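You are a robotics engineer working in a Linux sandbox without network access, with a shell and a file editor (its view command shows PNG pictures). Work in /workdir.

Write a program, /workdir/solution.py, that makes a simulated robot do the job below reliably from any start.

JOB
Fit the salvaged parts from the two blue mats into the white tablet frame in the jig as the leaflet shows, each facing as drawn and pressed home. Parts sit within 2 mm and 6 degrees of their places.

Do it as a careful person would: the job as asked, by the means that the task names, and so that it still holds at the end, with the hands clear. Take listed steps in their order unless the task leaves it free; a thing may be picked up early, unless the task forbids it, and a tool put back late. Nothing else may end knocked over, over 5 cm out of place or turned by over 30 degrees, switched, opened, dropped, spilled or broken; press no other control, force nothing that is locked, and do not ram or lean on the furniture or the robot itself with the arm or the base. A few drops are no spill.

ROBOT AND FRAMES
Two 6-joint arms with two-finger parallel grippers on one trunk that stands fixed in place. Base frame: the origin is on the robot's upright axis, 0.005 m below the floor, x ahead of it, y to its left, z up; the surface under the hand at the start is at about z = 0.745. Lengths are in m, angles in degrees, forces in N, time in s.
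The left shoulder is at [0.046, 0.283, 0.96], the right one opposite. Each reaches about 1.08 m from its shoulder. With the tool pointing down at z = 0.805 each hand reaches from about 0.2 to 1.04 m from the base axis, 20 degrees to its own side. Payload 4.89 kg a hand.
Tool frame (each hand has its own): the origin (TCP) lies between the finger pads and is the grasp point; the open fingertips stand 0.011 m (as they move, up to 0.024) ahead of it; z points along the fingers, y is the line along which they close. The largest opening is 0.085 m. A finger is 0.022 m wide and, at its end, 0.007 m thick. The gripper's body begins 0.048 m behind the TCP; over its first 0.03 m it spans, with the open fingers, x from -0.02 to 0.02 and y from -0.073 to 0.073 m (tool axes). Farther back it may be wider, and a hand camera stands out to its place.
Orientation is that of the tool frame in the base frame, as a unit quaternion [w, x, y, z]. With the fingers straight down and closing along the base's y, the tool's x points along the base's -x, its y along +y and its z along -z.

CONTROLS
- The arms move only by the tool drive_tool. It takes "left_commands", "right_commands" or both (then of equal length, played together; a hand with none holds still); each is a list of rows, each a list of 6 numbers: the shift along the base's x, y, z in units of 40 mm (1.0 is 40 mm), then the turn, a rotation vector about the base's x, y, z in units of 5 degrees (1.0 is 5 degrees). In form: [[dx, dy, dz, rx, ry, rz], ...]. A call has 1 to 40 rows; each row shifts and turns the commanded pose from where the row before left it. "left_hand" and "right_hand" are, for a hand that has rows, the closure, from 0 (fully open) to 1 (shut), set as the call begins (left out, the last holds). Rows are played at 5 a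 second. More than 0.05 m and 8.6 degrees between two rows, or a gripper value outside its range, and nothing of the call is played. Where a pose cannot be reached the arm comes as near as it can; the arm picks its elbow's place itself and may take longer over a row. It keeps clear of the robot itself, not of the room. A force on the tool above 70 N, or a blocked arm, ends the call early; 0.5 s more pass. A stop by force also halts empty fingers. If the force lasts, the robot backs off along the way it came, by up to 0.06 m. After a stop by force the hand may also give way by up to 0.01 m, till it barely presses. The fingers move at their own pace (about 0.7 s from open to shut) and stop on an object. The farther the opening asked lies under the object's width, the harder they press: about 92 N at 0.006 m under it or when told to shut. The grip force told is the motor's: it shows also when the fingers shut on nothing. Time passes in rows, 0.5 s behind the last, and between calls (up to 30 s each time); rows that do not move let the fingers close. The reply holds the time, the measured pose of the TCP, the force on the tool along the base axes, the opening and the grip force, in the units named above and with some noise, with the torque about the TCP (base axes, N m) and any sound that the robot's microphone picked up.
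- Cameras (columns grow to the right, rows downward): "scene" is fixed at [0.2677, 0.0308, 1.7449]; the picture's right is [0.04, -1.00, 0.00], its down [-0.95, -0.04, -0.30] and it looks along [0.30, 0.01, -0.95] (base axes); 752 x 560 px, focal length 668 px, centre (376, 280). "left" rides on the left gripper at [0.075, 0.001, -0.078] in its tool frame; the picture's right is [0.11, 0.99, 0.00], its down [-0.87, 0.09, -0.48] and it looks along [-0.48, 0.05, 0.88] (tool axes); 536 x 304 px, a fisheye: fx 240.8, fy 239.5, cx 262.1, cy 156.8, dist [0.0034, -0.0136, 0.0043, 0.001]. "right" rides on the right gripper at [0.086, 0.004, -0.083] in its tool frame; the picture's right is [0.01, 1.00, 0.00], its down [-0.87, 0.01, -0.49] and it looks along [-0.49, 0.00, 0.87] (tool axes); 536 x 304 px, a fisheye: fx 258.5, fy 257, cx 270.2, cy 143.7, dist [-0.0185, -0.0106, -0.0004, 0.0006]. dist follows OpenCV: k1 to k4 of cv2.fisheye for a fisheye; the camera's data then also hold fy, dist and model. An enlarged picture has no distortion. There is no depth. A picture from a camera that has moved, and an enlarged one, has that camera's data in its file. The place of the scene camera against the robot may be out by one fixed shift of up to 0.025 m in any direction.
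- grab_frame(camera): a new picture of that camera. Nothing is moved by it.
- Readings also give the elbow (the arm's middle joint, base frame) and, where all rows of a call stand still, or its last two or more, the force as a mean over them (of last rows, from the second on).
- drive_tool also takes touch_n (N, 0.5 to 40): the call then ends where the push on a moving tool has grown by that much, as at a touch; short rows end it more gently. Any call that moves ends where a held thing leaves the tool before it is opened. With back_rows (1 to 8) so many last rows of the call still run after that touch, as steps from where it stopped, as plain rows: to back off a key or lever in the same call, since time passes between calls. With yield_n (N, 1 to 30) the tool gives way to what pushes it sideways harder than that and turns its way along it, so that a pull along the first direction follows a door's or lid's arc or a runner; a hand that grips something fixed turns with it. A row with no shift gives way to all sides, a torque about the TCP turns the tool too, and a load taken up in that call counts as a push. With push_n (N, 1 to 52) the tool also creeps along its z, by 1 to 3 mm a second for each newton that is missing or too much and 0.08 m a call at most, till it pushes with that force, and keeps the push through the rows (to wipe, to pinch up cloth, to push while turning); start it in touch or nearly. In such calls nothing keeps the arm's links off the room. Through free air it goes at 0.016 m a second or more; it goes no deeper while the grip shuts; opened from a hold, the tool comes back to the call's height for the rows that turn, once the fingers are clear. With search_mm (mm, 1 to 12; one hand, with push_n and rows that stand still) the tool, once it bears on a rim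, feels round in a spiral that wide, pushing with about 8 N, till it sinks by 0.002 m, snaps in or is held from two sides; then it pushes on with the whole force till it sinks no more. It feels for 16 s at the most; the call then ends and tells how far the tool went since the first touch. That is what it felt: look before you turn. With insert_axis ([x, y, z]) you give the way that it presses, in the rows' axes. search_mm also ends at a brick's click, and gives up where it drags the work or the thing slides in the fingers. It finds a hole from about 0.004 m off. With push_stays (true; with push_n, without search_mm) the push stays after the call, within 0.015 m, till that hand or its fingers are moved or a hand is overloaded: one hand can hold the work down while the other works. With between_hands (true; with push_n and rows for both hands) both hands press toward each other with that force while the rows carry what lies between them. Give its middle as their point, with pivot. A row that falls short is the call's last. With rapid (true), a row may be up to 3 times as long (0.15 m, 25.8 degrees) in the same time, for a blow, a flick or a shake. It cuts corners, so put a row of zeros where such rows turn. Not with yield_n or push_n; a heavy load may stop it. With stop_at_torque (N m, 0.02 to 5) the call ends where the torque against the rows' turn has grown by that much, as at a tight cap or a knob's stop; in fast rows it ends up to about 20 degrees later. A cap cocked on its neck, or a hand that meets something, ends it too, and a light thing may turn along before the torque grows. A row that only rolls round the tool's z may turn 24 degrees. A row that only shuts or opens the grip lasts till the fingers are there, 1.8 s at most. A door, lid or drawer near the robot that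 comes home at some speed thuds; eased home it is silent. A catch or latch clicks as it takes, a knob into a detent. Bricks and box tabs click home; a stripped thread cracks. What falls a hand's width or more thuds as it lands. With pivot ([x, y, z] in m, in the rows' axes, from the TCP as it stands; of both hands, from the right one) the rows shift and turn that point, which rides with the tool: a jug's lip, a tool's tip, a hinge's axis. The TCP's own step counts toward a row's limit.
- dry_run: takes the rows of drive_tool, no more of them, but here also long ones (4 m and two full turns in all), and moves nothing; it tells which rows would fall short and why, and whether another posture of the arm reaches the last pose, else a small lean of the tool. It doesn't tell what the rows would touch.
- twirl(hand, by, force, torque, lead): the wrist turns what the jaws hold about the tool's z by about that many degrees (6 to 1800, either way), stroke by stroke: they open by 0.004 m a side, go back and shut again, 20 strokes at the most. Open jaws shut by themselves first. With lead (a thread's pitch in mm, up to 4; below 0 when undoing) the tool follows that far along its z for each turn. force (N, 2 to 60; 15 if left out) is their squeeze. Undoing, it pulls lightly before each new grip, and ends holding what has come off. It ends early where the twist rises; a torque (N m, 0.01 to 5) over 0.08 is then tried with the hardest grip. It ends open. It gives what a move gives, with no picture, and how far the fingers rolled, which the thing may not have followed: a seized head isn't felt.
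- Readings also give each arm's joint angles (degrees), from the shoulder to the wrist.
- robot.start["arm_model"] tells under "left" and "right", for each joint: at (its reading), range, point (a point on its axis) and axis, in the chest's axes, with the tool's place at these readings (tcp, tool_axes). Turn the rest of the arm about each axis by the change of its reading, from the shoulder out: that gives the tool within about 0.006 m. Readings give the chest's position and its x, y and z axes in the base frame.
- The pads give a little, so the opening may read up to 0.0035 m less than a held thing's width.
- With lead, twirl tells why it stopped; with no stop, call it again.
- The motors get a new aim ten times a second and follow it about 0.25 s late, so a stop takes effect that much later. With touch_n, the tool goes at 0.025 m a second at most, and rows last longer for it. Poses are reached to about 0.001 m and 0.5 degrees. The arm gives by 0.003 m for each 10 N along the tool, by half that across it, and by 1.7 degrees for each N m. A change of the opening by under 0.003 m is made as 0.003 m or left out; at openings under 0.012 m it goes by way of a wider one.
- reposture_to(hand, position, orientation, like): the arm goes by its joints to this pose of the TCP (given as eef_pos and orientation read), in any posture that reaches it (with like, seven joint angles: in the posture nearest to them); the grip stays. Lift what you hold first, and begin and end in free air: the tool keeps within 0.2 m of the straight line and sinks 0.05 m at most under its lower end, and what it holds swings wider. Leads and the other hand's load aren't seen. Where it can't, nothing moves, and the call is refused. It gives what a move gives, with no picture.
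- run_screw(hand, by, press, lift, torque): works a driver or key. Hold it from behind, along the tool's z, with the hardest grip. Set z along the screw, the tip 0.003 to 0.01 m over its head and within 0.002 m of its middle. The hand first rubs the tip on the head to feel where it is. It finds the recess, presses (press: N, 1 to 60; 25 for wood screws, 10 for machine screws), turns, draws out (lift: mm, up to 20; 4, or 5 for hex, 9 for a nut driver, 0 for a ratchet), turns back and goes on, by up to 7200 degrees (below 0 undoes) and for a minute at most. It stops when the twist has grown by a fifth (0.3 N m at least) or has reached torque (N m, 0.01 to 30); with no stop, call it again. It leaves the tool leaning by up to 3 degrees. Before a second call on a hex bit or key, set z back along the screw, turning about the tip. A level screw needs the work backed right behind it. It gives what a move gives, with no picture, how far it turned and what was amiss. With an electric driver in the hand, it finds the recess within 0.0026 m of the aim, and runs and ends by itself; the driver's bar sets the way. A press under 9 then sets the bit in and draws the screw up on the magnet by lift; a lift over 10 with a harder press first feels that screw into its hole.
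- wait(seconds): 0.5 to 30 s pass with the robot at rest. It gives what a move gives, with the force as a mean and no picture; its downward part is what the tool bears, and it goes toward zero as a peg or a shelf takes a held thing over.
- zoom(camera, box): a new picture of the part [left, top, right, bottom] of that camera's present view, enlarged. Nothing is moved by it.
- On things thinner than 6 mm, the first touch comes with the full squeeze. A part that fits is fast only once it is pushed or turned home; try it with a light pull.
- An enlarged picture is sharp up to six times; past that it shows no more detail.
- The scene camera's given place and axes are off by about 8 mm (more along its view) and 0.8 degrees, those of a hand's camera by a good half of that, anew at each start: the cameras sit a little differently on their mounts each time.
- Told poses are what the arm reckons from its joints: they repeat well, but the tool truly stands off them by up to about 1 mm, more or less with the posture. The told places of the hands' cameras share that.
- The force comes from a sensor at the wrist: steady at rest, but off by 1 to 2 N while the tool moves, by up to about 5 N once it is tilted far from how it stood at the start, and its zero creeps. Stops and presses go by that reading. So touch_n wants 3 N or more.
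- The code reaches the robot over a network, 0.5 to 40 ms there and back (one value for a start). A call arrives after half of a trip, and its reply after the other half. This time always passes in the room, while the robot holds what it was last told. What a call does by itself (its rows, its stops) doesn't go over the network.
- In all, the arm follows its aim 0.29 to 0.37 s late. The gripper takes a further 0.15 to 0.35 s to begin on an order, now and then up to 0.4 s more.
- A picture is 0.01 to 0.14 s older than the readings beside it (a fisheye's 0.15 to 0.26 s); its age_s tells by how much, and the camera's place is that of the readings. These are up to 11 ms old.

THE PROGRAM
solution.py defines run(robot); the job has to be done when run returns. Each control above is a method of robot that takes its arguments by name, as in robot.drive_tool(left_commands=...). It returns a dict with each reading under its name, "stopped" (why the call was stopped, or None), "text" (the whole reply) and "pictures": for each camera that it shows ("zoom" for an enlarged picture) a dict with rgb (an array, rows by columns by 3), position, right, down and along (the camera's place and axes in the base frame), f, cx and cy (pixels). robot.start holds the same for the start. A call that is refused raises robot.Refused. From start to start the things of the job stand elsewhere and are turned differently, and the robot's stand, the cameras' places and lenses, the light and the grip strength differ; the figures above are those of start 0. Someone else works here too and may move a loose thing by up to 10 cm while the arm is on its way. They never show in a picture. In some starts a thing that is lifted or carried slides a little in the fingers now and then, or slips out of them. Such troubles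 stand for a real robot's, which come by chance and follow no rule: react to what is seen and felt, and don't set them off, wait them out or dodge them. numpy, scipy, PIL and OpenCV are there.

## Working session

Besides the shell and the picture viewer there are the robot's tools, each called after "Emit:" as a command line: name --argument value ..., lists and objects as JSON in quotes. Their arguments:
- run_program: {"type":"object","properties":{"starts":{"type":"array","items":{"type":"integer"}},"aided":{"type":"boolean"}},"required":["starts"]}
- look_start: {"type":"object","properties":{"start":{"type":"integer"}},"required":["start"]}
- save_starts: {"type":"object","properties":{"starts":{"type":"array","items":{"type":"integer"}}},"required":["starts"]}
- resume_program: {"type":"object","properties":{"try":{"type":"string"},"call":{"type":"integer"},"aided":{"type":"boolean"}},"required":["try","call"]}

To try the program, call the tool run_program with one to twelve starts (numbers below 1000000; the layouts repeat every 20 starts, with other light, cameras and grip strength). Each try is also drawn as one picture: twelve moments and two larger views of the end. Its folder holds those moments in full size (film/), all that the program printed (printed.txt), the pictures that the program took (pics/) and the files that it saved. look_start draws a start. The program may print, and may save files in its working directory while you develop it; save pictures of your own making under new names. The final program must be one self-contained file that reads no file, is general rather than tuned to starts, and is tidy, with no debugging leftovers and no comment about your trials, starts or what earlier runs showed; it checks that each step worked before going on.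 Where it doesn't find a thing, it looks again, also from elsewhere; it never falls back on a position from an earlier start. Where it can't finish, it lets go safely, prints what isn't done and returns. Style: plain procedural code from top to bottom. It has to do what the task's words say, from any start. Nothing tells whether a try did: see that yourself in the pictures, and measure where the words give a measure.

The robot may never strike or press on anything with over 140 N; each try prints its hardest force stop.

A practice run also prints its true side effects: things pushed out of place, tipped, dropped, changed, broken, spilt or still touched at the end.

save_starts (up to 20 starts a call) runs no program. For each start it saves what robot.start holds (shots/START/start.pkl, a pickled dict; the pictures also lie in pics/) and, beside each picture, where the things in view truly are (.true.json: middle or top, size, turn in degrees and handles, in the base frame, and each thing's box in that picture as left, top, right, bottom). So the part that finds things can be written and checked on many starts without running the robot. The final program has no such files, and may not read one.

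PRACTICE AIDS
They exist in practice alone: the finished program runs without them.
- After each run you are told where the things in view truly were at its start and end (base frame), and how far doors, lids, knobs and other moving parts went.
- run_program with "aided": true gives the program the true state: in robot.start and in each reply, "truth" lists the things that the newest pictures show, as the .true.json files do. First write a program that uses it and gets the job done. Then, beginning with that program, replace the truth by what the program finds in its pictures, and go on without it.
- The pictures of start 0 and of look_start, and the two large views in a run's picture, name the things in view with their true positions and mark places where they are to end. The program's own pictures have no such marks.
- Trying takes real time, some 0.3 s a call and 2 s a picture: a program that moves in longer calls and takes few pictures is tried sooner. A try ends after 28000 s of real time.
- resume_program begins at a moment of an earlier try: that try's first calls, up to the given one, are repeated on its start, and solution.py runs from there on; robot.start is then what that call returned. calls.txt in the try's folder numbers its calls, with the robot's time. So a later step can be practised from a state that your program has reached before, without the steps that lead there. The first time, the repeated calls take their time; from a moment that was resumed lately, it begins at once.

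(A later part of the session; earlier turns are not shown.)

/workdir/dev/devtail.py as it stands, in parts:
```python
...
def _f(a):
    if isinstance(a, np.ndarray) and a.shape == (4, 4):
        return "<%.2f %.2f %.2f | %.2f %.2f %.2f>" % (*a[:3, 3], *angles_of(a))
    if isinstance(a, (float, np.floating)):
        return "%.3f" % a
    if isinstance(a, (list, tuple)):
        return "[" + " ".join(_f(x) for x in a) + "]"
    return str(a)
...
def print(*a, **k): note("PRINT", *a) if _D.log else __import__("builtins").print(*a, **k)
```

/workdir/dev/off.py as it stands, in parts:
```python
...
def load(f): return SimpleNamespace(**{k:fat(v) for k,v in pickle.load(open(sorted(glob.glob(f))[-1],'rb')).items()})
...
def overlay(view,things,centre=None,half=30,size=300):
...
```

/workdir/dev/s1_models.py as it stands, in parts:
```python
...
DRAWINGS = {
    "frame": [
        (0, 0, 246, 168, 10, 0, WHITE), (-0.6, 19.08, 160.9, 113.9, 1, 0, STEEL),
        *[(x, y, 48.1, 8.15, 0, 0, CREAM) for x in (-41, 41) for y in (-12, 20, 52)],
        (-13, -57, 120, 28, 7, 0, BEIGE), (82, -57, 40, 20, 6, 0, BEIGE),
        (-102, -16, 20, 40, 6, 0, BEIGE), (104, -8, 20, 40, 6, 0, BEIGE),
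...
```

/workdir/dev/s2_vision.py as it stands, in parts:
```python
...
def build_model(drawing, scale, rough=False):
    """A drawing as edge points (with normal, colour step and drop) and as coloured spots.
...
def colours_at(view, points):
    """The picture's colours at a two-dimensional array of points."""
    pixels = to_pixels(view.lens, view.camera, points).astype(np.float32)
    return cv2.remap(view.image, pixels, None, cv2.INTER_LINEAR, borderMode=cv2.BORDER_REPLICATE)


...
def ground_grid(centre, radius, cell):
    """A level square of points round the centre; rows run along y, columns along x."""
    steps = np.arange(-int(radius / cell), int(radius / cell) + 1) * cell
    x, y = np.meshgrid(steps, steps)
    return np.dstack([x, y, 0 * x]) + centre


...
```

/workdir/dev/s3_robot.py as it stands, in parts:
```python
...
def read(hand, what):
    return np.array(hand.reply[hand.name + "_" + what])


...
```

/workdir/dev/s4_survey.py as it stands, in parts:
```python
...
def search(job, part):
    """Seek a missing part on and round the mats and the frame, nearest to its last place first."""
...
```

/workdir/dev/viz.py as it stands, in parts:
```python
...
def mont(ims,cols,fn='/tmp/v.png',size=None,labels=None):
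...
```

```bash
cd /workdir/dev; cat show.sh; awk '$1>=205 && $1<=226' ../runs/025_start127/log.txt | cut -c1-170; ls ../runs/025_start127/k020[6-9]* ../runs/025_start127/k02[1-4]*
```

```text
#!/bin/bash
awk -v a=$2 -v b=$3 '$1>=a && $1<=b' /workdir/runs/$1/log.txt | sed -e 's/(.* hand): the force on the tool changed by as much as was asked.*/TOUCH/' -e 's/  */ /g' -e "s/'//g" | cut -c1-${4:-200}
206 401 ===== square shield can left face 0 seat 5.858 <0.00 0.00 0.00 | 0.00 0.00 0.00>
207 404    . l 11 {'left_hand': 0.0} [579.4 444.1 811.8] [0.  0.  1.8] w 84.8 g 0 
208 404   see 0.630 <2.76 0.98 -3.96 | -179.95 -0.00 0.03>
209 407    . l 5  [559.3 435.8 776.6] [-0.4 -0.1  0.3] w 84.8 g 0 
210 407   see 0.724 <-0.59 -8.44 2.93 | 0.13 -0.87 0.05>
210 407 seen <558.31 431.47 741.13 | -2.10 0.00 0.00> moved <2.21 -3.20 -1.22 | 0.05 0.00 0.00>
211 409    . l 3 {'left_hand': 1.0} [558.  431.5 775.7] [-0.5  0.1  0.5] w 0.0 g 17 
212 410    . l 1 {'left_hand': 1.0} [558.1 431.5 775.7] [-0.4  0.2  0.8] w 0.0 g 17 
213 412    . l 14 {'touch_n': 4} [558.2 431.6 769.5] [-0.3 -0.5  1.1] w 0.0 g 11 stopped in row 10 (left hand): the force on the tool changed by as much as was asked; the
213 412 touched 2.039
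214 413    . l 1  [557.9 431.7 779.3] [-0.7 -0.2 -0.4] w 0.0 g 17 
215 414    . l 3 {'left_hand': 0.7} [557.9 431.8 783.5] [-0.6  0.1 -0.2] w 24.8 g 0 
216 415    . l 1 {'left_hand': 0.7} [557.9 431.9 783.5] [-0.9 -0.1 -0.4] w 24.8 g 0 
217 419    . l 17 {'touch_n': 4} [558.5 431.9 768.6] [-0.3 -0.3 -0.2] w 24.8 g 0 stopped in row 17 (left hand): the force on the tool changed by as much as was asked; the
218 420    . l 1 {'left_hand': 0.82} [558.5 431.9 769.1] [-0.3  0.1  1.9] w 15.2 g 1 
219 422    . l 1 {'left_hand': 0.87} [558.4 431.9 769.1] [-0.7 -0.8  2.7] w 11.6 g 0 
219 422 grip -6.735 0.0 depth 0.715 [-0.7 -0.8  2.7] <-0.07 -0.00 -26.45 | 0.00 0.00 0.00>
219 422 PRINT Trying again: the fingers did not get the square shield can.
219 422 ERR the fingers did not get the square shield can
220 423    . l 3  [557.9 431.9 838.6] [0.1 0.1 0.1] w 11.2 g 0 
221 424    . r 1  [ 400.1 -503.5  946.2] [ 0.3 -0.4 -0.4] w 85.2 g 0 
222 426    . l 5 {'left_hand': 0.0} [579.2 441.  820. ] [ 0.1 -0.3  1.1] w 85.2 g 0 
224 435    . l 10 {'left_hand': 0.0} [545.8 432.3 821. ] [ 0.2 -0.2  0.4] w 85.2 g 0 
226 439    . l 16 {'left_hand': 0.0} [562.2 444.4 822.2] [-0.6  0.1  0.6] w 85.2 g 0 
../runs/025_start127/k0208_see_square_shield_can.pkl
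../runs/025_start127/k0210_see_square_shield_can.pkl
../runs/025_start127/k0227_examine_square_shield_can.pkl
../runs/025_start127/k0241_change_square_shield_can.pkl
../runs/025_start127/k0247_examine_square_shield_can.pkl
```

```bash
cd /workdir/dev; grep -E " spot | examine " ../runs/025_start127/log.txt | head -18 | cut -c1-120; cat > a.py <<'E'
exec(open('/workdir/dev/off.py').read())
d=load('../runs/025_start127/k*survey*')
L=build_model(DRAWINGS['long shield can'],d.scale);S=build_model(DRAWINGS['square shield can'],d.scale)
ims=[]
v=d.views[1]
ims.append(overlay(v,[],centre=np.array([558,400,742.]),half=70,size=450))
for f in ('k0208','k0210'):
    e=load('../runs/025_start127/%s*'%f); ims.append(overlay(e.views[0],[(S,e.pose)],half=25,size=450))
mont(ims,3)
E
python3 a.py
```

```text
48 75 spot battery 0.946 <683.78 -211.11 742.37 | 121.69 0.16 0.54>
55 90   examine 0 0.898 0.939 0.200 <684.56 -209.98 742.34 | 121.77 0.00 0.00>
55 90 spot battery 0.863 <653.59 -105.16 741.88 | 128.51 0.46 0.01>
55 90 spot main board 0.879 <575.28 -195.49 742.22 | -68.95 -0.16 -0.81>
55 90 spot charging board 0.818 <479.21 -154.11 742.62 | -164.49 0.30 -0.49>
55 90 spot speaker 0.972 <503.58 -206.18 743.79 | -50.57 0.06 0.44>
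55 90 spot speaker 0.946 <633.52 430.46 744.68 | 153.20 -0.01 0.22>
55 90 spot flex link 0.919 <486.10 422.19 743.18 | -87.83 -0.55 0.53>
55 90 spot aerial block 0.437 <632.00 335.92 748.00 | -27.63 -1.53 -0.15>
62 134   examine 0 0.725 0.937 0.200 <636.11 334.62 742.49 | -28.28 0.00 0.00>
62 134 spot narrow board 0.760 <564.29 307.93 745.00 | -159.25 -0.35 -0.02>
62 134 spot buzzer motor 0.921 <426.55 345.77 744.20 | -177.94 0.17 -0.41>
62 134 spot headphone jack 0.904 <417.79 420.90 744.56 | -102.68 -0.14 0.01>
62 134 spot camera module 0.922 <490.45 332.34 742.92 | -102.03 0.11 -0.00>
62 134 spot long shield can 0.993 <556.48 430.82 745.61 | -92.09 -0.02 -0.01>
62 134 spot square shield can 0.993 <556.22 434.75 746.47 | -92.15 -0.07 0.58>
62 134 spot side key 0.978 <518.44 -271.72 745.61 | -73.68 -0.83 0.07>
98 223   examine 0 0.863 0.888 0.200 <491.99 -133.01 739.96 | -155.08 -2.86 20.93>
```

View /tmp/v.png

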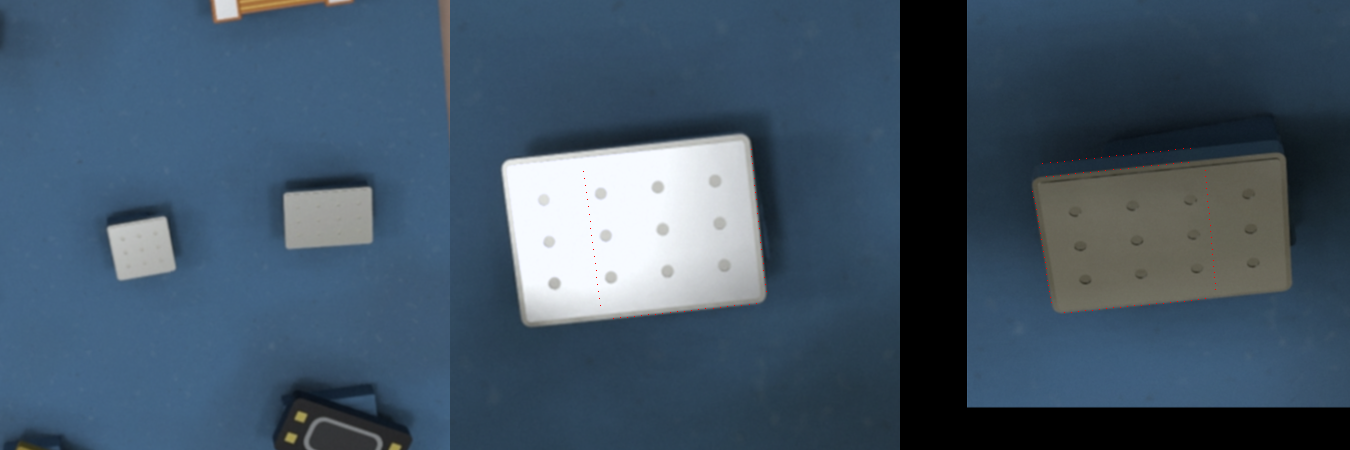

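```bash
cd /workdir/dev; ./show.sh 025_start127 769 784 150; echo; ./show.sh 025_start127 588 600 200 | grep -v " \. " ; grep -n "steps farther" ../runs/025_start127/log.txt | head -2; echo; ./show.sh 025_start133 673 684 130
```

```text
769 1522 ===== side key left face 0 seat 8.418 <0.00 0.00 0.00 | 90.00 0.00 0.00>
770 1526 . r 16 [ 400.8 -503.4 944.8] [ 0.4 -0.8 -0.7] w 85.2 g 0 
771 1531 . l 22 {left_hand: 0.0} [ 536.2 -254.9 812.5] [0.1 0.1 0.9] w 85.2 g 0 
772 1531 see 0.987 <-0.29 -0.18 1.76 | 0.12 -0.06 0.00>
773 1533 . l 5 [ 518.3 -272.3 785.7] [ 0.2 -0.2 0.3] w 85.2 g 0 
774 1533 see 0.951 <-0.13 -0.96 -0.52 | 0.02 0.03 -0.49>
774 1533 seen <518.55 -271.34 741.82 | -73.56 0.00 0.00> moved <-0.33 0.21 -0.53 | 0.12 0.00 0.00>
775 1535 . l 3 {left_hand: 0.87} [ 518.2 -271.6 783.8] [0.1 0.2 0.3] w 11.6 g 0 
776 1536 . l 1 {left_hand: 0.87} [ 518.2 -271.6 783.8] [-0.3 -0.1 0.3] w 11.6 g 0 
777 1540 . l 16 {touch_n: 4} [ 518.4 -271. 767.8] [ 0. -0.5 0.4] w 11.6 g 0 
778 1541 . l 1 {left_hand: 0.97} [ 518.4 -271. 767.9] [ 0. -0.2 0.6] w 4.4 g 3 
779 1546 . l 1 {left_hand: 1.0} [ 518.4 -271. 767.9] [ 0. -0.1 0.6] w 4.4 g 4 
779 1546 grip 0.122 3.6 depth 3.289 [ 0. -0.1 0.6] <0.06 -0.00 -25.99 | -90.00 0.00 0.00>
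779 1546 PRINT Trying again: the fingers did not get the side key.
779 1546 ERR the fingers did not get the side key
780 1548 . l 3 [ 518. -271.1 838.8] [ 0. -0.7 -0.1] w 4.4 g 4 
781 1548 . r 1 [ 400.8 -503.5 945.1] [ 0. -0.4 -0.8] w 85.2 g 0 
782 1553 . l 22 [400.2 504.6 944.3] [-0.4 -0.8 -0.1] w 4.4 g 3 
783 1556 . r 10 {right_hand: 0.0} [ 557. -266.9 819.3] [ 0.4 -1.1 -2. ] w 85.2 g 0 
784 1556 examine - 0.144 [ 518.55 -271.34 740.19]

588 1298 PRINT Trying again: row 1 steps farther than a row can; nothing moved.
588 1298 ERR row 1 steps farther than a row can; nothing moved
591 1300 PRINT Trying again: row 1 steps farther than a row can; nothing moved.
591 1300 ERR row 1 steps farther than a row can; nothing moved
594 1302 PRINT Trying again: row 1 steps farther than a row can; nothing moved.
594 1302 ERR row 1 steps farther than a row can; nothing moved
597 1303 PRINT Trying again: row 1 steps farther than a row can; nothing moved.
597 1303 ERR row 1 steps farther than a row can; nothing moved
600 1305 PRINT Trying again: row 1 steps farther than a row can; nothing moved.
600 1305 ERR row 1 steps farther than a row can; nothing moved
730:588 1298 PRINT Trying again: row 1 steps farther than a row can; nothing moved.
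731:588 1298 ERR row 1 steps farther than a row can; nothing moved

673 1392 ===== side key left face 0 seat 7.165 <0.00 0.00 0.00 | 90.00 0.00 0.00>
674 1395 . l 10 {left_hand: 0.0} [564.5 229.6 820.8] [-0.3 -0.4 -1.5] w 85.1 g 0 
675 1395 see 0.989 <0.58 -0.09 -0.20 | 179.86 0.00 0.02>
676 1397 . l 5 [535.6 215. 789.8] [ 0.7 1.1 -0.5] w 85.1 g 0 
677 1397 see 0.964 <0.22 -0.08 -0.01 | -0.01 0.00 -0.16>
677 1397 seen <535.66 215.17 747.81 | -74.17 0.00 0.00> moved <0.71 -0.07 -0.35 | -0.14 0.00 0.00>
678 1399 . l 3 {left_hand: 0.87} [535.6 215. 789.8] [ 0.7 0.7 -0.4] w 11.2 g 0 
679 1400 . l 1 {left_hand: 0.87} [535.6 215. 789.8] [ 0.8 1. -0.3] w 11.2 g 0 
680 1404 . l 16 {touch_n: 4} [535.7 214.9 774.1] [ 0.5 0.8 -0.1] w 11.2 g 0 
681 1405 . l 1 {left_hand: 0.97} [535.7 214.9 774. ] [ 0.8 0.6 -0.2] w 4.0 g 5 
682 1411 . l 1 {left_hand: 1.0} [535.7 214.9 774. ] [ 0.4 0.7 -0.1] w 4.0 g 4 
682 1411 grip -0.197 4.3 depth 3.064 [ 0.4 0.7 -0.1] <0.15 0.00 -26.29 | -90.00 0.00 0.00>
683 1413 . l 7 [535.7 214.9 782. ] [ 0.9 0.5 -0.7] w 4.0 g 4 
683 1413 load [ 0.31 -0.4 -0.31]
684 1414 . l 1 [535.4 215. 800.9] [ 0.6 0.8 -0.5] w 4.0 g 4 
```

```bash
cd /workdir/dev; ./show.sh 025_start155 864 886 170; echo;  ./show.sh 025_start141 923 945 170
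```

```text
864 1806 examine 0 0.985 0.986 0 <528.87 338.81 749.28 | -97.22 0.00 0.00>
864 1806 examine 1 0.790 0.750 0.000 <528.87 339.31 750.13 | -7.28 0.00 0.00>
864 1806 examine 2 0.985 0.986 -1 <528.84 338.83 749.28 | -7.23 0.00 0.00>
864 1806 TRUE tilt 0 face 0 at [-249. -98. -7.] err [-0.13 -0.19 -0.2 ]
864 1806 ===== side key left face 0 seat 6.507 <0.00 0.00 0.00 | 90.00 0.00 0.00>
865 1810 . l 9 {left_hand: 0.87} [528.8 339.5 795.4] [-1.2 -1.8 -0.7] w 10.4 g 0 
866 1811 . l 1 {left_hand: 0.87} [528.8 339.5 795.4] [-1.4 -1.8 -0.5] w 10.4 g 0 
867 1816 . l 21 {touch_n: 4} [529. 339.4 773.8] [-1.4 -2. -0.3] w 10.4 g 0 
868 1817 . l 1 {left_hand: 0.97} [529. 339.4 773.9] [-1.5 -1.4 -0.2] w 4.1 g 68 
868 1817 grip 0.177 68.4 depth 4.284 [-1.5 -1.4 -0.2] <0.05 -0.00 -24.52 | -90.00 0.00 0.00>
869 1819 . l 7 [529. 339.4 781.8] [-1.7 -2. -1. ] w 4.1 g 69 
869 1819 load [-0.32 -0.22 -0.36]
870 1820 . l 2 [529.1 339.4 808.5] [-1.5 -1.5 -1.1] w 4.1 g 68 
871 1823 . l 11 [673.6 210.8 807.3] [-1.1 -1.7 -1. ] w 4.1 g 69 
872 1823 frame 0.983 <-0.17 0.03 -0.07 | 0.08 -0.02 0.06>
873 1824 . l 4 [675.3 211.1 792.2] [-1.8 -2.1 -0.6] w 4.1 g 68 
874 1824 frame 0.986 <0.07 0.09 -0.15 | 0.01 0.01 -0.00>
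875 1826 . l 3 [675.3 209.6 791.2] [-1.5 -1.7 -0.7] w 4.1 g 69 
876 1827 . l 11 {touch_n: 4} [675.4 209.6 786.5] [-1.7 -1.5 -0.3] w 4.1 g 69 stopped in row 7 TOUCH
876 1827 landed <0.88 0.49 2.94 | 0.08 -0.06 -0.03> tips 3.604 [-1.7 -1.5 -0.3] False
877 1831 . l 14 {push_n: 4} [674.5 209.7 784.8] [-6.2 -1.2 7.9] w 4.1 g 68 
878 1832 . l 4 {push_n: 8} [674.4 209.7 784.8] [ 0.5 -1.1 7.9] w 4.1 g 68 
879 1834 . l 4 {push_n: 14} [674.3 209.6 784.7] [-0.9 -0.4 12.6] w 4.1 g 68 
880 1835 . l 4 {push_n: 20} [674.5 209.7 784.5] [-4. -0.8 21.5] w 4.1 g 68 
881 1836 . l 4 {push_n: 26} [674.5 209.6 784.5] [-1.9 -1.6 25. ] w 4.1 g 68 
882 1838 . l 4 {push_n: 26} [674.3 209.3 784.5] [ 1. 1.9 27.1] w 4.1 g 69 
882 1838 pressed [ 1. 1.9 27.1] False [-4. -1. 0.]
883 1840 . l 5 [674.6 209.3 784.8] [-4.2 -3.2 4.4] w 4.1 g 68 
884 1840 . l 1 [675.1 210. 803. ] [-0.6 -1.8 -0.8] w 4.1 g 68 
885 1843 . l 8 [654.1 96.9 810.3] [-1.1 -1.8 -0.4] w 4.1 g 68 
886 1844 . l 4 [654.1 97. 799.3] [-1. -1.3 -0.5] w 4.1 g 69 

923 1846 examine 0 0.954 0.985 0 <713.78 180.80 755.60 | -72.22 0.00 0.00>
923 1846 examine 1 0.680 0.905 0.000 <713.70 180.96 752.61 | 17.90 0.00 0.00>
923 1846 examine 2 0.961 0.985 -1 <713.80 180.75 755.55 | -162.19 0.00 0.00>
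923 1846 TRUE tilt 0 face 0 at [-0. 15. 3.] err [-0.22 -0.2 -0.77]
923 1846 ===== side key left face 0 seat 6.970 <0.00 0.00 0.00 | 90.00 0.00 0.00>
924 1850 . l 12 {left_hand: 0.87} [713.7 180.1 797.6] [-0.3 -0.8 0.6] w 10.6 g 0 stops so far: 5, the hardest at 96 N
925 1851 . l 1 {left_hand: 0.87} [713.8 180.1 797.6] [-0.5 -0.7 0.5] w 10.6 g 0 stops so far: 5, the hardest at 96 N
926 1855 . l 17 {touch_n: 4} [714. 180.1 780.8] [-0.5 -0.8 0.8] w 10.6 g 0 stops so far: 5, the hardest at 96 N
927 1856 . l 1 {left_hand: 0.97} [714. 180.1 780.9] [-0.5 -0.8 0.3] w 4.2 g 28 stops so far: 5, the hardest at 96 N
927 1856 grip 0.105 28.3 depth 3.831 [-0.5 -0.8 0.3] <-0.01 0.00 -25.20 | -90.00 0.00 0.00>
928 1858 . l 7 [713.7 179.9 788.2] [-0.2 -0.6 -0.3] w 4.2 g 27 stops so far: 5, the hardest at 96 N
928 1858 load [ 0.2 0.21 -0.74]
929 1859 . l 1 [713.7 180.2 804.3] [-0.2 -0.8 -0.6] w 4.2 g 28 stops so far: 5, the hardest at 96 N
930 1861 . l 8 [727.6 301. 805.4] [-0.7 -1.1 0.1] w 4.2 g 27 stops so far: 5, the hardest at 96 N
931 1861 frame 0.971 <-0.03 0.70 0.58 | -0.08 -0.05 0.04>
932 1863 . l 4 [729.1 301.7 791.1] [-0.4 -0.6 0.4] w 4.2 g 27 stops so far: 5, the hardest at 96 N
933 1863 frame 0.967 <0.12 0.07 -0.25 | -0.00 0.01 0.02>
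934 1864 . l 3 [727.8 300.5 789.1] [-0.1 -0.4 0.2] w 4.2 g 28 stops so far: 5, the hardest at 96 N
935 1866 . l 11 {touch_n: 4} [727.8 300.6 782.8] [-0.4 -0.6 0.8] w 4.2 g 28 stops so far: 5, the hardest at 96 N / stopped in row 8 TOUCH
935 1866 landed <0.12 -0.45 1.53 | -0.07 0.22 0.13> tips 2.862 [-0.4 -0.6 0.8] False
936 1870 . l 14 {push_n: 4} [726.7 300.2 782.6] [-3.5 0.2 6.2] w 4.2 g 27 stops so far: 5, the hardest at 96 N
937 1871 . l 4 {push_n: 8} [726.8 300.2 782.4] [-2.5 -0.1 9.4] w 4.2 g 28 stops so far: 5, the hardest at 96 N
938 1872 . l 4 {push_n: 14} [726.9 300.2 782.4] [-1. -0.2 14. ] w 4.2 g 27 stops so far: 5, the hardest at 96 N
939 1874 . l 4 {push_n: 20} [727. 300.1 782.3] [-1.7 0. 18.1] w 4.2 g 28 stops so far: 5, the hardest at 96 N
940 1875 . l 4 {push_n: 26} [727.1 300.1 782.2] [-2.6 -0.1 28.6] w 4.2 g 27 stops so far: 5, the hardest at 96 N
941 1876 . l 4 {push_n: 26} [727. 300.2 782.2] [ 0.3 -0.7 26.4] w 4.2 g 27 stops so far: 5, the hardest at 96 N
941 1876 pressed [ 0.3 -0.7 26.4] False [-4. 0. 0.]
942 1878 . l 5 [727.4 300.1 782.2] [-0.2 -0.3 3.5] w 4.2 g 28 stops so far: 5, the hardest at 96 N
943 1879 . l 1 [727.7 300.2 801.2] [-0.7 -0.6 -0.5] w 4.2 g 27 stops so far: 5, the hardest at 96 N
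944 1881 . l 8 [714.4 181.6 807.3] [-0.5 -0.5 -0.5] w 4.2 g 28 stops so far: 5, the hardest at 96 N
945 1882 . l 4 [714.3 180.4 797.3] [-0.4 -0.4 0.2] w 4.2 g 28 stops so far: 5, the hardest at 96 N
```

```bash
cd /workdir/dev; cat > a.py <<'E'
import glob,re
for f in sorted(glob.glob('../runs/0*/log.txt')):
    part=None; out=[]; 
    for l in open(f):
        if '=====' in l: part=l
        if part and 'side key' in part:
            w=l.split()
            if len(w)>3 and w[2]=='landed':
                p=re.findall(r'<([^|]*)\|',l)[0].split(); out.append('|(%.1f %.1f %.1f)'%tuple(map(float,p))+('S' if w[-1]=='True' else ''))
            elif 'push_n' in l and 'snap' in l: out.append('snap@'+re.search(r"push_n': (\d+)",l).group(1))
            elif 'search_mm' in l: out.append('srch')
    if out: print(f[8:-8],' '.join(out))
E
python3 a.py; grep -l search_mm ../runs/*/log.txt ../runs/*/printed.txt | head; grep -n search_mm *.py old/*.py | head
```

```text
011_start0 |(-0.6 -0.0 -0.3) |(-0.4 0.3 -0.3)
013_start11 |(0.3 -0.1 0.6)
013_start22 |(0.0 0.0 -1.8) snap@4
013_start34 |(-0.4 0.1 0.2)
013_start9 |(0.5 -0.0 4.1) snap@8
017_start40 |(1.2 -2.2 1.8) |(1.0 -1.1 8.3) |(0.5 -1.1 8.8) |(0.1 -1.5 9.2)
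017_start42 |(0.4 0.0 0.9) snap@4
017_start43 |(0.4 0.0 1.2)
022_start100 |(0.3 0.4 3.4) snap@4
022_start102 |(0.6 0.3 -1.6)S
022_start105 |(-0.5 0.5 3.0)
022_start108 |(-0.3 -1.5 4.0) snap@14
025_start124 |(1.0 -0.1 3.6) |(0.4 -0.0 -0.6)S
025_start133 |(-0.3 -0.3 2.6) snap@4
025_start141 |(0.1 -0.5 1.5)
025_start155 |(0.9 0.5 2.9) |(0.4 0.5 3.5) |(0.2 -0.6 0.3) |(-0.2 -0.5 -0.2) |(0.1 0.1 4.3) |(0.6 0.0 3.5) |(0.2 -0.1 0.2) |(-0.7 -0.3 0.2) snap@4
../runs/015_start9/log.txt
a.py:11:            elif 'search_mm' in l: out.append('srch')
```

```bash
cd /workdir/dev; ./show.sh 025_start155 1757 1774 170 | tail -21; python3 sm.py ../runs/025_start155 | sed -n '/^1699/,/^1968/p' | cut -c1-120 | tail -6; ./show.sh 025_start127 580 588 200 | tail -12
```

```text
1757 3543 ===== narrow board tip face 2
1758 3549 . l 15 [400.7 503.9 945.6] [-1.8 -2.2 -0.2] w 85.1 g 0 
1759 3553 . r 19 {right_hand: 0.0} [661.9 68.5 825.6] [ 1.5 -1.4 2.5] w 85.1 g 0 
1760 3553 see 0.953 <0.05 -0.18 1.97 | -0.24 0.08 -0.72>
1761 3555 . r 5 [653.7 89.5 799.8] [ 0.6 -1.4 1. ] w 85.1 g 0 
1762 3555 see 0.885 <-0.03 3.88 4.48 | -0.08 0.17 -1.93>
1762 3555 seen <654.71 90.73 758.81 | 11.24 0.00 0.00> moved <0.33 -0.43 0.22 | -0.24 0.00 0.00>
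1763 3558 . r 7 {right_hand: 0.63} [653.5 97.9 802.4] [-2.1 -0.2 0.2] w 31.1 g 0 
1764 3558 . r 1 {right_hand: 0.63} [653.5 97.8 802.5] [-1.8 0.2 -0.2] w 31.1 g 0 
1765 3563 . r 22 {touch_n: 4} [653.6 97.9 785.5] [-2.2 0.5 0.9] w 30.7 g 0 stopped in row 21 TOUCH
1766 3564 . r 1 {right_hand: 0.75} [653.7 98. 786. ] [-2.4 0.3 2.6] w 24.4 g 20 
1766 3564 grip 0.115 20.5 depth -4.631 [-2.4 0.3 2.6] <-7.90 -0.00 -26.51 | 90.00 0.00 32.00>
1767 3566 . r 7 [653.6 98. 792.9] [-1.8 0.7 -1. ] w 24.4 g 20 
1767 3566 load [ 0.44 0.61 -0.91]
1768 3567 . r 1 [653.7 98. 808.9] [-1.6 0.3 -0.9] w 24.4 g 21 
1769 3570 . r 15 [660.6 62.8 791.1] [ 6. -3.3 4.8] w 24.4 g 20 
1770 3572 . r 4 [659.4 63.6 780.9] [ 6.9 -3.3 5. ] w 24.4 g 20 
1771 3573 . r 22 {touch_n: 4} [659.4 63.6 779.4] [ 5.8 -3.7 4.4] w 24.4 g 21 stopped in row 4 TOUCH
1772 3575 . r 1 {right_hand: 0.67} [659.4 63.6 779.4] [ 6. -3.5 4.8] w 28.5 g 0 
1773 3576 . r 2 [659.2 63.5 807.2] [ 6.3 -3.2 4.5] w 28.5 g 0 
1774 3580 . r 18 [ 399.8 -504.3 944.8] [ 0.3 -0.9 0.7] w 28.5 g 0 
    1849 TIP2 g21/-4.2 e{180° -16,13,2 e0} 
    1872 TIP2 g21/-4.4 e{180° -7,12,2 e1} 
    1895 TIP2 g24/-3.5 e{180° -13,10,2 e1} 
    1918 TIP2 g21/-4.3 e{0° 13,17,2 e0} 
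    1941 l0>seat(0,0,90,0 c8) g21/3.3 L2.3 *snap P6 
1968 speake l g20/3.6 DROP e{0° -403,-136,0 e0} 
581 1285 . l 9 {left_hand: 0.7} [562.8 391.4 792.7] [-1.3 0.9 -0.2] w 26.0 g 0 
582 1286 . l 1 {left_hand: 0.7} [562.8 391.4 792.8] [-1. 0.7 -0.4] w 26.0 g 0 
583 1293 . l 36 {touch_n: 4} [563.1 391.4 763.1] [-1.7 0.8 0.7] w 26.0 g 0 stopped in row 33 TOUCH
584 1295 . l 1 {left_hand: 0.82} [563.1 391.4 763.1] [-1.4 1.1 -0.5] w 14.8 g 0 
585 1296 . l 1 {left_hand: 0.87} [563.1 391.4 763.1] [-1.5 0.6 -0.6] w 10.8 g 0 
585 1296 grip -7.535 0.0 depth -4.202 [-1.5 0.6 -0.6] <21.44 -0.00 -21.48 | 0.00 -25.00 0.00>
585 1296 PRINT Trying again: the fingers did not get the long shield can.
585 1296 ERR the fingers did not get the long shield can
586 1297 . l 3 [562.7 391.3 831.1] [-1.3 0.6 -0.6] w 10.8 g 0 
587 1298 . r 1 [ 399.6 -503.8 948.2] [ 0. -0.1 -1.1] w 85.2 g 0 
588 1298 PRINT Trying again: row 1 steps farther than a row can; nothing moved.
588 1298 ERR row 1 steps farther than a row can; nothing moved
```

```bash
cd /workdir/dev; sed -n '586,592p' ../runs/025_start127/calls.txt | cut -c1-420; ./show.sh 025_start127 588 594 200; ./show.sh 025_start127 645 656 200; ./show.sh 025_start127 580 580 200
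```

```text
586 1297.3 s drive_tool
587 1298.1 s drive_tool
588 1299.0 s drive_tool
589 1299.8 s drive_tool
590 1300.6 s drive_tool
591 1301.5 s drive_tool
592 1302.3 s drive_tool
588 1298 PRINT Trying again: row 1 steps farther than a row can; nothing moved.
588 1298 ERR row 1 steps farther than a row can; nothing moved
589 1299 . l 1 [562.8 391.4 831.9] [-1.5 0.9 -0.4] w 10.8 g 0 
590 1300 . r 1 [ 399.6 -503.9 949.3] [ 0.3 -0.1 -1. ] w 85.2 g 0 
591 1300 PRINT Trying again: row 1 steps farther than a row can; nothing moved.
591 1300 ERR row 1 steps farther than a row can; nothing moved
592 1301 . l 1 [562.8 391.3 833. ] [-1.6 0.7 -0.4] w 10.8 g 0 
593 1302 . r 1 [ 399.6 -503.9 950.2] [ 0.4 -0.8 -0.8] w 85.2 g 0 
594 1302 PRINT Trying again: row 1 steps farther than a row can; nothing moved.
594 1302 ERR row 1 steps farther than a row can; nothing moved
645 1331 . r 1 [ 399.7 -503.8 947.3] [ 0.2 -1.6 -0.7] w 85.2 g 0 
646 1331 PRINT Trying again: row 1 steps farther than a row can; nothing moved.
646 1331 ERR row 1 steps farther than a row can; nothing moved
647 1332 . l 1 [562.9 391.1 851. ] [-1.6 0.8 -0.3] w 10.8 g 0 
648 1333 . r 1 [ 399.8 -503.9 948.6] [ 0. -0.6 -0.7] w 85.2 g 0 
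648 1333 ERR GAVEUP Traceback (most recent call last):
649 1336 . l 13 {left_hand: 0.0} [ 571.5 263. 1079.7] [-0.5 -0.7 0.4] w 85.2 g 0 
653 1336 ===== flex link left face 0 seat 6.503 <0.00 0.00 0.00 | 90.00 0.00 0.00>
654 1339 . l 11 {left_hand: 0.0} [507.9 432.9 811.7] [-0.2 -0.6 1.2] w 85.2 g 0 
655 1339 see 0.905 <-7.72 -8.20 0.26 | 1.45 0.01 0.30>
656 1341 . l 5 [477.9 429.5 781.5] [-0.3 0.2 0.7] w 85.2 g 0 
580 1281 examine 0 0.574 0.704 0 <567.90 392.97 733.12 | -79.08 21.22 13.49>
580 1281 examine 1 0.166 0.242 0.000 <558.12 401.16 742.97 | -179.55 -18.91 7.82>
580 1281 examine 2 0.661 0.684 -1 <567.33 387.16 735.71 | -86.96 -6.71 0.95>
580 1281 TRUE tilt 0 face 0 at [-239. 53. -14.] err [-0.32 31.46 -2.68]
580 1281 ===== long shield can left face 0 seat 24.042 <-18.64 0.00 4.65 | 0.00 25.00 0.00>
```

```bash
cd /workdir/dev; ./show.sh 025_start141 200 250 130 | grep -E "change|examine|search|TRUE"; echo; ./show.sh 025_start155 250 330 130 | grep -E "change|examine|search|TRUE|ERR" | head -40; ls ../runs/025_start141/k02[0-3]* ../runs/025_start155/k02[5-9]*; cat tr.py
```

```text
212 381 change 0.978 [798.48 21.36 755.39]
212 381 change 0.960 [736.48 0.36 755.39]
212 381 change 0.953 [770.48 84.36 755.39]
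212 381 change 0.946 [684.48 173.36 755.39]
219 402 examine 0 -0.459 0.000 0 <797.56 23.14 760.43 | 0.77 -6.51 -5.76>
219 402 examine 1 0.414 0.391 0.000 <804.20 15.17 746.34 | -8.67 0.00 0.00>
219 402 examine 2 -0.525 0.000 -1 <797.82 23.68 761.05 | -4.07 0.00 0.00>
225 417 examine 0 -0.268 0.000 0 <735.22 0.17 762.75 | 2.39 5.45 4.94>
225 417 examine 1 0.477 0.475 0.000 <738.10 -4.33 737.93 | -23.70 0.00 0.00>
225 417 examine 2 -0.329 0.000 -1 <734.70 0.85 765.32 | -2.90 11.38 -0.17>
231 434 examine 0 0.414 0.583 0 <779.51 97.59 771.25 | -172.11 0.00 0.00>
231 434 examine 1 0.550 0.732 0.000 <770.15 67.96 749.85 | -172.75 0.00 0.00>
231 434 examine 2 0.341 0.583 -1 <779.96 98.06 764.63 | -171.71 12.68 3.99>
231 434 TRUE tilt 7 face 1 at [ 83. -30. 3.] err [ 90.15 -24.04 -0.38]
243 460 examine 0 0.517 0.531 0 <787.62 73.11 756.07 | -170.10 8.13 -2.17>
243 460 examine 1 0.678 0.667 0.000 <764.67 68.75 742.75 | -172.52 0.00 0.00>
243 460 examine 2 0.507 0.531 -1 <787.89 73.09 755.79 | -172.54 0.00 0.00>
247 471 change 0.754 [790.48 -15.64 755.39]
247 471 change 0.720 [818.48 -95.64 755.39]
247 471 change 0.680 [ 612.48 -114.64 755.39]
247 471 change 0.676 [811.48 9.36 755.39]
249 474 examine - 0.000 [790.48 -15.64 749.33]
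249 474 TRUE tilt 7 face 1 at [ 82. -30. 3.] err [ 84.67 -24.25 -7.48]

250 456 examine 0 0.976 0.935 0 <621.51 -128.63 749.95 | 29.01 0.00 0.00>
250 456 examine 1 0.404 0.434 0.000 <618.09 -122.23 735.46 | -151.13 0.00 0.00>
250 456 examine 2 0.933 0.935 -1 <621.55 -128.59 750.03 | -151.16 0.00 0.00>
250 456 TRUE tilt 0 face 0 at [223. -29. -9.] err [ 0.51 -0.63 0.16]
257 475 ERR the right arm was stopped: stopped in row 11 (right hand): the held thing left the tool; the commanded pose is now the
262 479 change 0.711 [ 726.77 -178.3 757.98]
262 479 change 0.693 [ 755.77 -163.3 757.98]
262 479 change 0.677 [ 611.77 -252.3 757.98]
262 479 change 0.625 [ 593.77 -255.3 757.98]
268 494 examine 0 -0.352 0.000 0 <723.16 -178.84 764.68 | 3.66 0.00 0.00>
268 494 examine 1 0.294 0.435 0.000 <740.30 -162.54 753.55 | -28.25 0.00 0.00>
268 494 examine 2 -0.381 0.000 -1 <726.28 -178.65 760.35 | 5.99 0.00 0.00>
274 509 examine 0 0.179 0.196 -1 <761.42 -161.56 751.59 | -28.15 0.00 0.00>
274 509 examine 1 0.344 0.528 0.000 <751.75 -165.82 753.56 | -28.27 0.00 0.00>
274 509 examine 2 0.102 0.196 0 <763.39 -161.92 748.46 | -28.85 0.00 0.00>
280 525 examine 0 -0.416 0.000 0 <608.11 -252.78 759.90 | -5.51 0.00 0.00>
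280 525 examine 1 -0.142 0.370 0.000 <599.40 -264.37 762.77 | -5.61 0.00 0.00>
280 525 examine 2 -0.479 0.000 0 <609.26 -252.61 765.49 | -3.25 0.00 0.00>
282 529 examine - 0.057 [ 630.73 -210.4 752.2 ]
287 542 search square shield can [ 621.51 -128.63 749.95] 0.459 <738.74 21.98 749.01 | -177.77 1.20 0.44>
294 571 examine 0 0.342 0.372 -1 <733.19 10.72 759.96 | 3.42 0.00 0.00>
294 571 examine 1 0.573 0.394 0.000 <741.42 30.74 747.70 | -87.16 0.00 0.00>
294 571 examine 2 0.278 0.372 0 <733.45 10.75 759.97 | 3.37 -8.12 4.83>
300 581 search square shield can [ 563.83 -117.49 749.2 ] 0.584 <555.99 -12.53 748.02 | -177.04 -0.04 0.07>
306 604 examine 0 0.518 0.560 -1 <552.70 -16.50 758.99 | -86.57 1.98 8.91>
306 604 examine 1 0.669 0.667 0.000 <562.58 -1.12 762.41 | -88.32 0.00 0.00>
306 604 examine 2 0.483 0.560 0 <552.08 -16.54 761.61 | -87.70 0.00 0.00>
311 609 search square shield can [ 687.63 -181.39 749.2 ] 0.409 <554.66 -43.03 748.03 | -176.96 -0.01 -0.01>
317 633 examine 0 0.333 0.354 0 <563.51 -30.45 756.18 | -86.02 3.64 -11.29>
317 633 examine 1 0.731 0.445 0.000 <545.96 -39.65 737.52 | -86.52 0.00 0.00>
317 633 examine 2 0.408 0.476 -1 <555.59 -44.34 752.79 | -88.03 -10.19 -1.85>
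322 638 search square shield can [ 521.04 -200.4 749.2 ] 0.067 <595.17 -257.10 757.32 | 177.37 0.66 -0.04>
327 649 search square shield can [ 644.83 -264.3 749.2 ] 0.608 <496.84 -360.01 758.12 | -176.32 -0.26 0.16>
../runs/025_start141/k0212_change_square_shield_can.pkl
../runs/025_start141/k0219_examine_square_shield_can.pkl
../runs/025_start141/k0225_examine_square_shield_can.pkl
../runs/025_start141/k0231_examine_square_shield_can.pkl
../runs/025_start155/k0250_examine_square_shield_can.pkl
../runs/025_start155/k0262_change_square_shield_can.pkl
../runs/025_start155/k0268_examine_square_shield_can.pkl
../runs/025_start155/k0274_examine_square_shield_can.pkl
../runs/025_start155/k0280_examine_square_shield_can.pkl
../runs/025_start155/k0287_search_square_shield_can.pkl
../runs/025_start155/k0294_examine_square_shield_can.pkl
import json,pickle
def truth(s):
    seen={}
    for c in ['scene','left','right']:
        t=json.load(open(f'/workdir/shots/{s}/pics/000_{c}.true.json'))
        for x in t['things']:
            x.pop('box',None); seen[json.dumps(x)]=x
    return list(seen.values())
```

```bash
cd /workdir/dev; cat > a.py <<'E'
exec(open('/workdir/dev/off.py').read())
ims=[]
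for f in ('025_start141/k0212','025_start155/k0262'):
    d=load('../runs/%s*'%f)
    grid=ground_grid((d.home+d.frame)[:3,3]/2,300,1.25)[::-1,::-1].transpose(1,0,2)
    a,b=[colours_at(v,grid) for v in d.views]
    print([_f(v.camera) for v in d.views])
    ims+=[a,b,128+(b-a)]
mont(ims,3)
E
python3 a.py
```

```text
['<664.23 1.15 1185.82 | 95.21 0.57 169.86>', '<675.38 127.63 1112.01 | 68.20 0.48 167.77>']
['<572.64 -54.60 1192.36 | 92.13 -0.99 162.62>', '<573.25 -55.60 1191.85 | 92.34 -1.05 162.68>']
```

View /tmp/v.png

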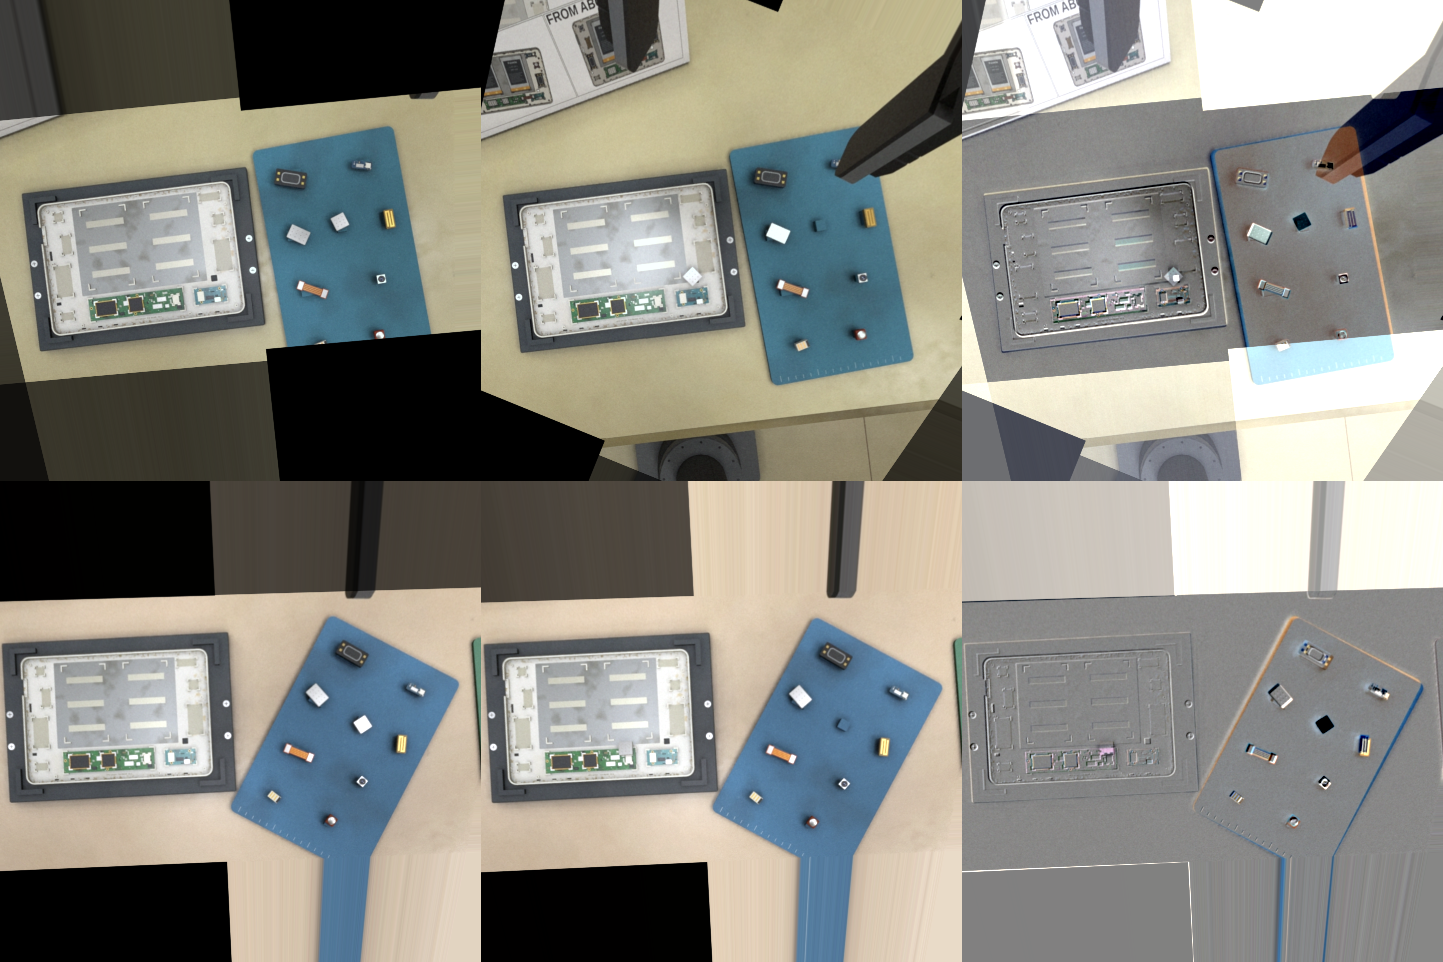

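```bash
cd /workdir/dev; ./show.sh 025_start141 203 212 260 | grep " \. "; ./show.sh 025_start141 289 300 260 | grep " \. " | head -5; cat > a.py <<'E'
import glob,re,collections
import numpy as np
R=collections.defaultdict(list)
for f in sorted(glob.glob('../runs/025*/log.txt')):
    ex=[];part=None
    for l in open(f):
        w=l.split()
        if len(w)<4: continue
        if w[2]=='=====': part=w[3]
        if w[2]=='examine' and w[3]!='-': ex.append((int(w[3]),float(w[4]),float(w[5])))
        if w[2]=='TRUE' and w[3]!='none':
            face=int(w[6]); e=[float(x) for x in re.findall(r'\[([^\]]*)\]',l)[1].split()]
            q=max([max(a,(a+b)/2) for fc,a,b in ex if fc==face]); ok=np.hypot(e[0],e[1])<4
            R[face,ok].append((round(q,2),part)); ex=[]
for k in sorted(R): 
    v=sorted(R[k]); print(k,len(v),' '.join('%s%.0f'%(p[:3],q*100) for q,p in (v[:24] if k[1] else v[::max(1,len(v)//12)])))
E
python3 a.py
```

```text
203 373 . r 1 [747.4 -67.9 802.1] [-0.8 -0.2 0.1] w 17.5 g 13 
204 376 . r 8 [693.4 59.4 803.9] [-0.7 0.2 0. ] w 17.5 g 13 
205 377 . r 4 {right_hand: 0.74} [662. 132.7 805.2] [-0.6 -0.6 0. ] w 22.8 g 0 
206 378 . l 1 [400.7 504.5 945.6] [-0.3 -0.5 -0.1] w 0.0 g 56 
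207 379 . r 2 [662.2 133. 839.2] [-0.1 -0.6 0.2] w 22.8 g 0 
208 381 . r 12 {right_hand: 0.0} [ 743.6 95.2 1011.7] [-1. 0.5 -0.1] w 85.1 g 0 right hand out of reach, approached as far as the arm can: row 7 (row 7: joint 3 at its end (1 is at the shoulder); short by 0.014 m and 4.0 degrees)
290 567 . l 15 [400.3 504.1 944.2] [ 0. -0.7 0.1] w 85.1 g 0 stops so far: 1, the hardest at 96 N
291 572 . r 21 {right_hand: 0.0} [730.3 131.8 826.6] [-1.4 0.9 -0.8] w 85.1 g 0 stops so far: 1, the hardest at 96 N
293 574 . r 5 [715.8 179.2 797.8] [-0.7 0.5 0.4] w 85.1 g 0 stops so far: 1, the hardest at 96 N
295 576 . r 6 {right_hand: 0.71} [713.6 183.6 799.9] [-0.5 -0.6 1.3] w 23.9 g 0 right hand out of reach, approached as far as the arm can: row 3 (row 3: joint 3 at its end (1 is at the shoulder); short by 0.003 m and 7.0 degrees) / stops so far: 1, the hardest
296 576 . r 1 {right_hand: 0.71} [713.5 183.6 799.8] [-0.3 -0.8 1.2] w 23.9 g 0 stops so far: 1, the hardest at 96 N
(0, np.False_) 42 sid61 lon66 sid80 squ80 sid81 squ82 sid84 sid85 sid86 squ87 squ88 squ89 squ91 squ94
(0, np.True_) 156 squ72 mai73 nar75 nar76 buz77 cam77 nar77 squ77 mai78 fle79 mai79 mai79 mai80 mai80 cha81 hea81 nar81 nar81 spe81 aer82 lon82 buz83 buz83 cam83
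(1, np.False_) 9 sid63 squ64 sid67 squ68 sid69 sid69 sid70 sid73 sid74
(1, np.True_) 33 buz67 cam75 cam78 hea78 hea81 buz82 cam82 cam83 fle84 sid84 sid86 sid88 sid88 hea89 sid89 hea91 sid92 sid93 sid94 sid94 sid94 sid94 hea95 hea95
(2, np.False_) 1 spe67
(2, np.True_) 78 aer78 squ79 buz82 nar83 squ83 squ84 squ84 fle85 nar86 sid86 sid86 sid86 squ86 buz87 squ87 cam88 sid88 squ88 squ88 squ88 squ88 fle89 hea89 squ89
```

```bash
cd /workdir/dev; ./show.sh 025_start141 249 258 230 | grep -vE "examine|TRUE"; echo; ./show.sh 025_start141 321 326 230 | grep -vE "examine|TRUE"; grep -n "force on the tool was\|exceed\|blocked" ../runs/025_start141/log.txt | cut -c1-250 | head
```

```text
249 474 ===== square shield can left face 1 bay 34.689 <-9.97 0.00 4.65 | 0.00 25.00 0.00>
250 483 . r 18 [ 400.7 -503.5 945.3] [-0.4 -0.5 0.2] w 85.1 g 0 
251 487 . l 17 {left_hand: 0.89} [764. 68.9 793.7] [ 0.2 -0.8 -0.6] w 9.9 g 0 
252 488 . l 1 {left_hand: 0.89} [764. 69.1 793.8] [ 0.2 -0.7 -0.5] w 9.9 g 0 
253 491 . l 29 {touch_n: 4} [764.6 69.3 783.5] [-0.1 -0.4 0.7] w 9.9 g 0 stopped in row 14 TOUCH
254 492 . l 1 {left_hand: 0.99} [764.6 69.3 783.6] [-0.4 -0.7 1.3] w 1.5 g 63 
254 492 grip -1.035 63.0 depth -1.748 [-0.4 -0.7 1.3] <17.14 -0.00 -36.97 | 0.00 -25.00 0.00>
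255 494 . l 7 [764.9 69.2 790.6] [ 0.1 -1.1 -1.5] w 1.5 g 63 
255 494 load [-0.09 -0.16 -0.89]
256 495 . l 2 [764.4 69.1 820.8] [-0.1 -0.3 -1.2] w 1.5 g 63 
257 496 . l 9 [757.6 76.9 834.6] [ 0.9 -2.7 -0.7] w 1.9 g 62 stops so far: 1, the hardest at 96 N / stopped in row 4 (left hand): the force on the tool passed its limit at 96 N (the readings are from after the stop); the commanded
257 496 PRINT Trying again: the left arm was stopped: stopped in row 4 (left hand): the force on the tool passed its limit at 96 N (the readings are from after the stop); the commanded pose is now the measured one.
257 496 ERR the left arm was stopped: stopped in row 4 (left hand): the force on the tool passed its limit at 96 N (the readings are from after the stop); the commanded pose is now the measured one
258 498 . l 40 {touch_n: 4} [758.6 76.5 832.6] [ 1. -3.6 -1.1] w 1.9 g 63 stops so far: 1, the hardest at 96 N / stopped in row 4 TOUCH

321 632 ===== square shield can left face 2 bay 12.052 <0.00 0.00 0.00 | 0.00 0.00 0.00>
322 637 . l 12 {left_hand: 0.71} [714. 180.4 798.2] [ 0. -0.6 0.2] w 24.7 g 0 stops so far: 1, the hardest at 96 N
323 638 . l 1 {left_hand: 0.71} [714.1 180.3 798.2] [ 0. -0.4 0.3] w 24.7 g 0 stops so far: 1, the hardest at 96 N
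324 642 . l 21 {touch_n: 4} [714.3 180.2 780.4] [-0.4 -0.5 1.1] w 25.1 g 0 stops so far: 1, the hardest at 96 N / stopped in row 21 TOUCH
325 643 . l 1 {left_hand: 0.83} [714.2 180.3 783.1] [-1. -1. 4.4] w 15.2 g 0 stops so far: 2, the hardest at 96 N / stopped in row 1 (left hand): the force on the tool passed its limit at 70 N (the readings are from after the stop
326 644 . l 1 {left_hand: 0.88} [714.3 180.2 783.2] [-1.1 -0.6 5.6] w 10.6 g 0 stops so far: 2, the hardest at 96 N
326 644 grip -6.948 0.1 depth -0.865 [-1.1 -0.6 5.6] <0.05 -0.00 -24.59 | 0.00 0.00 0.00>
326 644 PRINT Trying again: the fingers did not get the square shield can.
326 644 ERR the fingers did not get the square shield can
```

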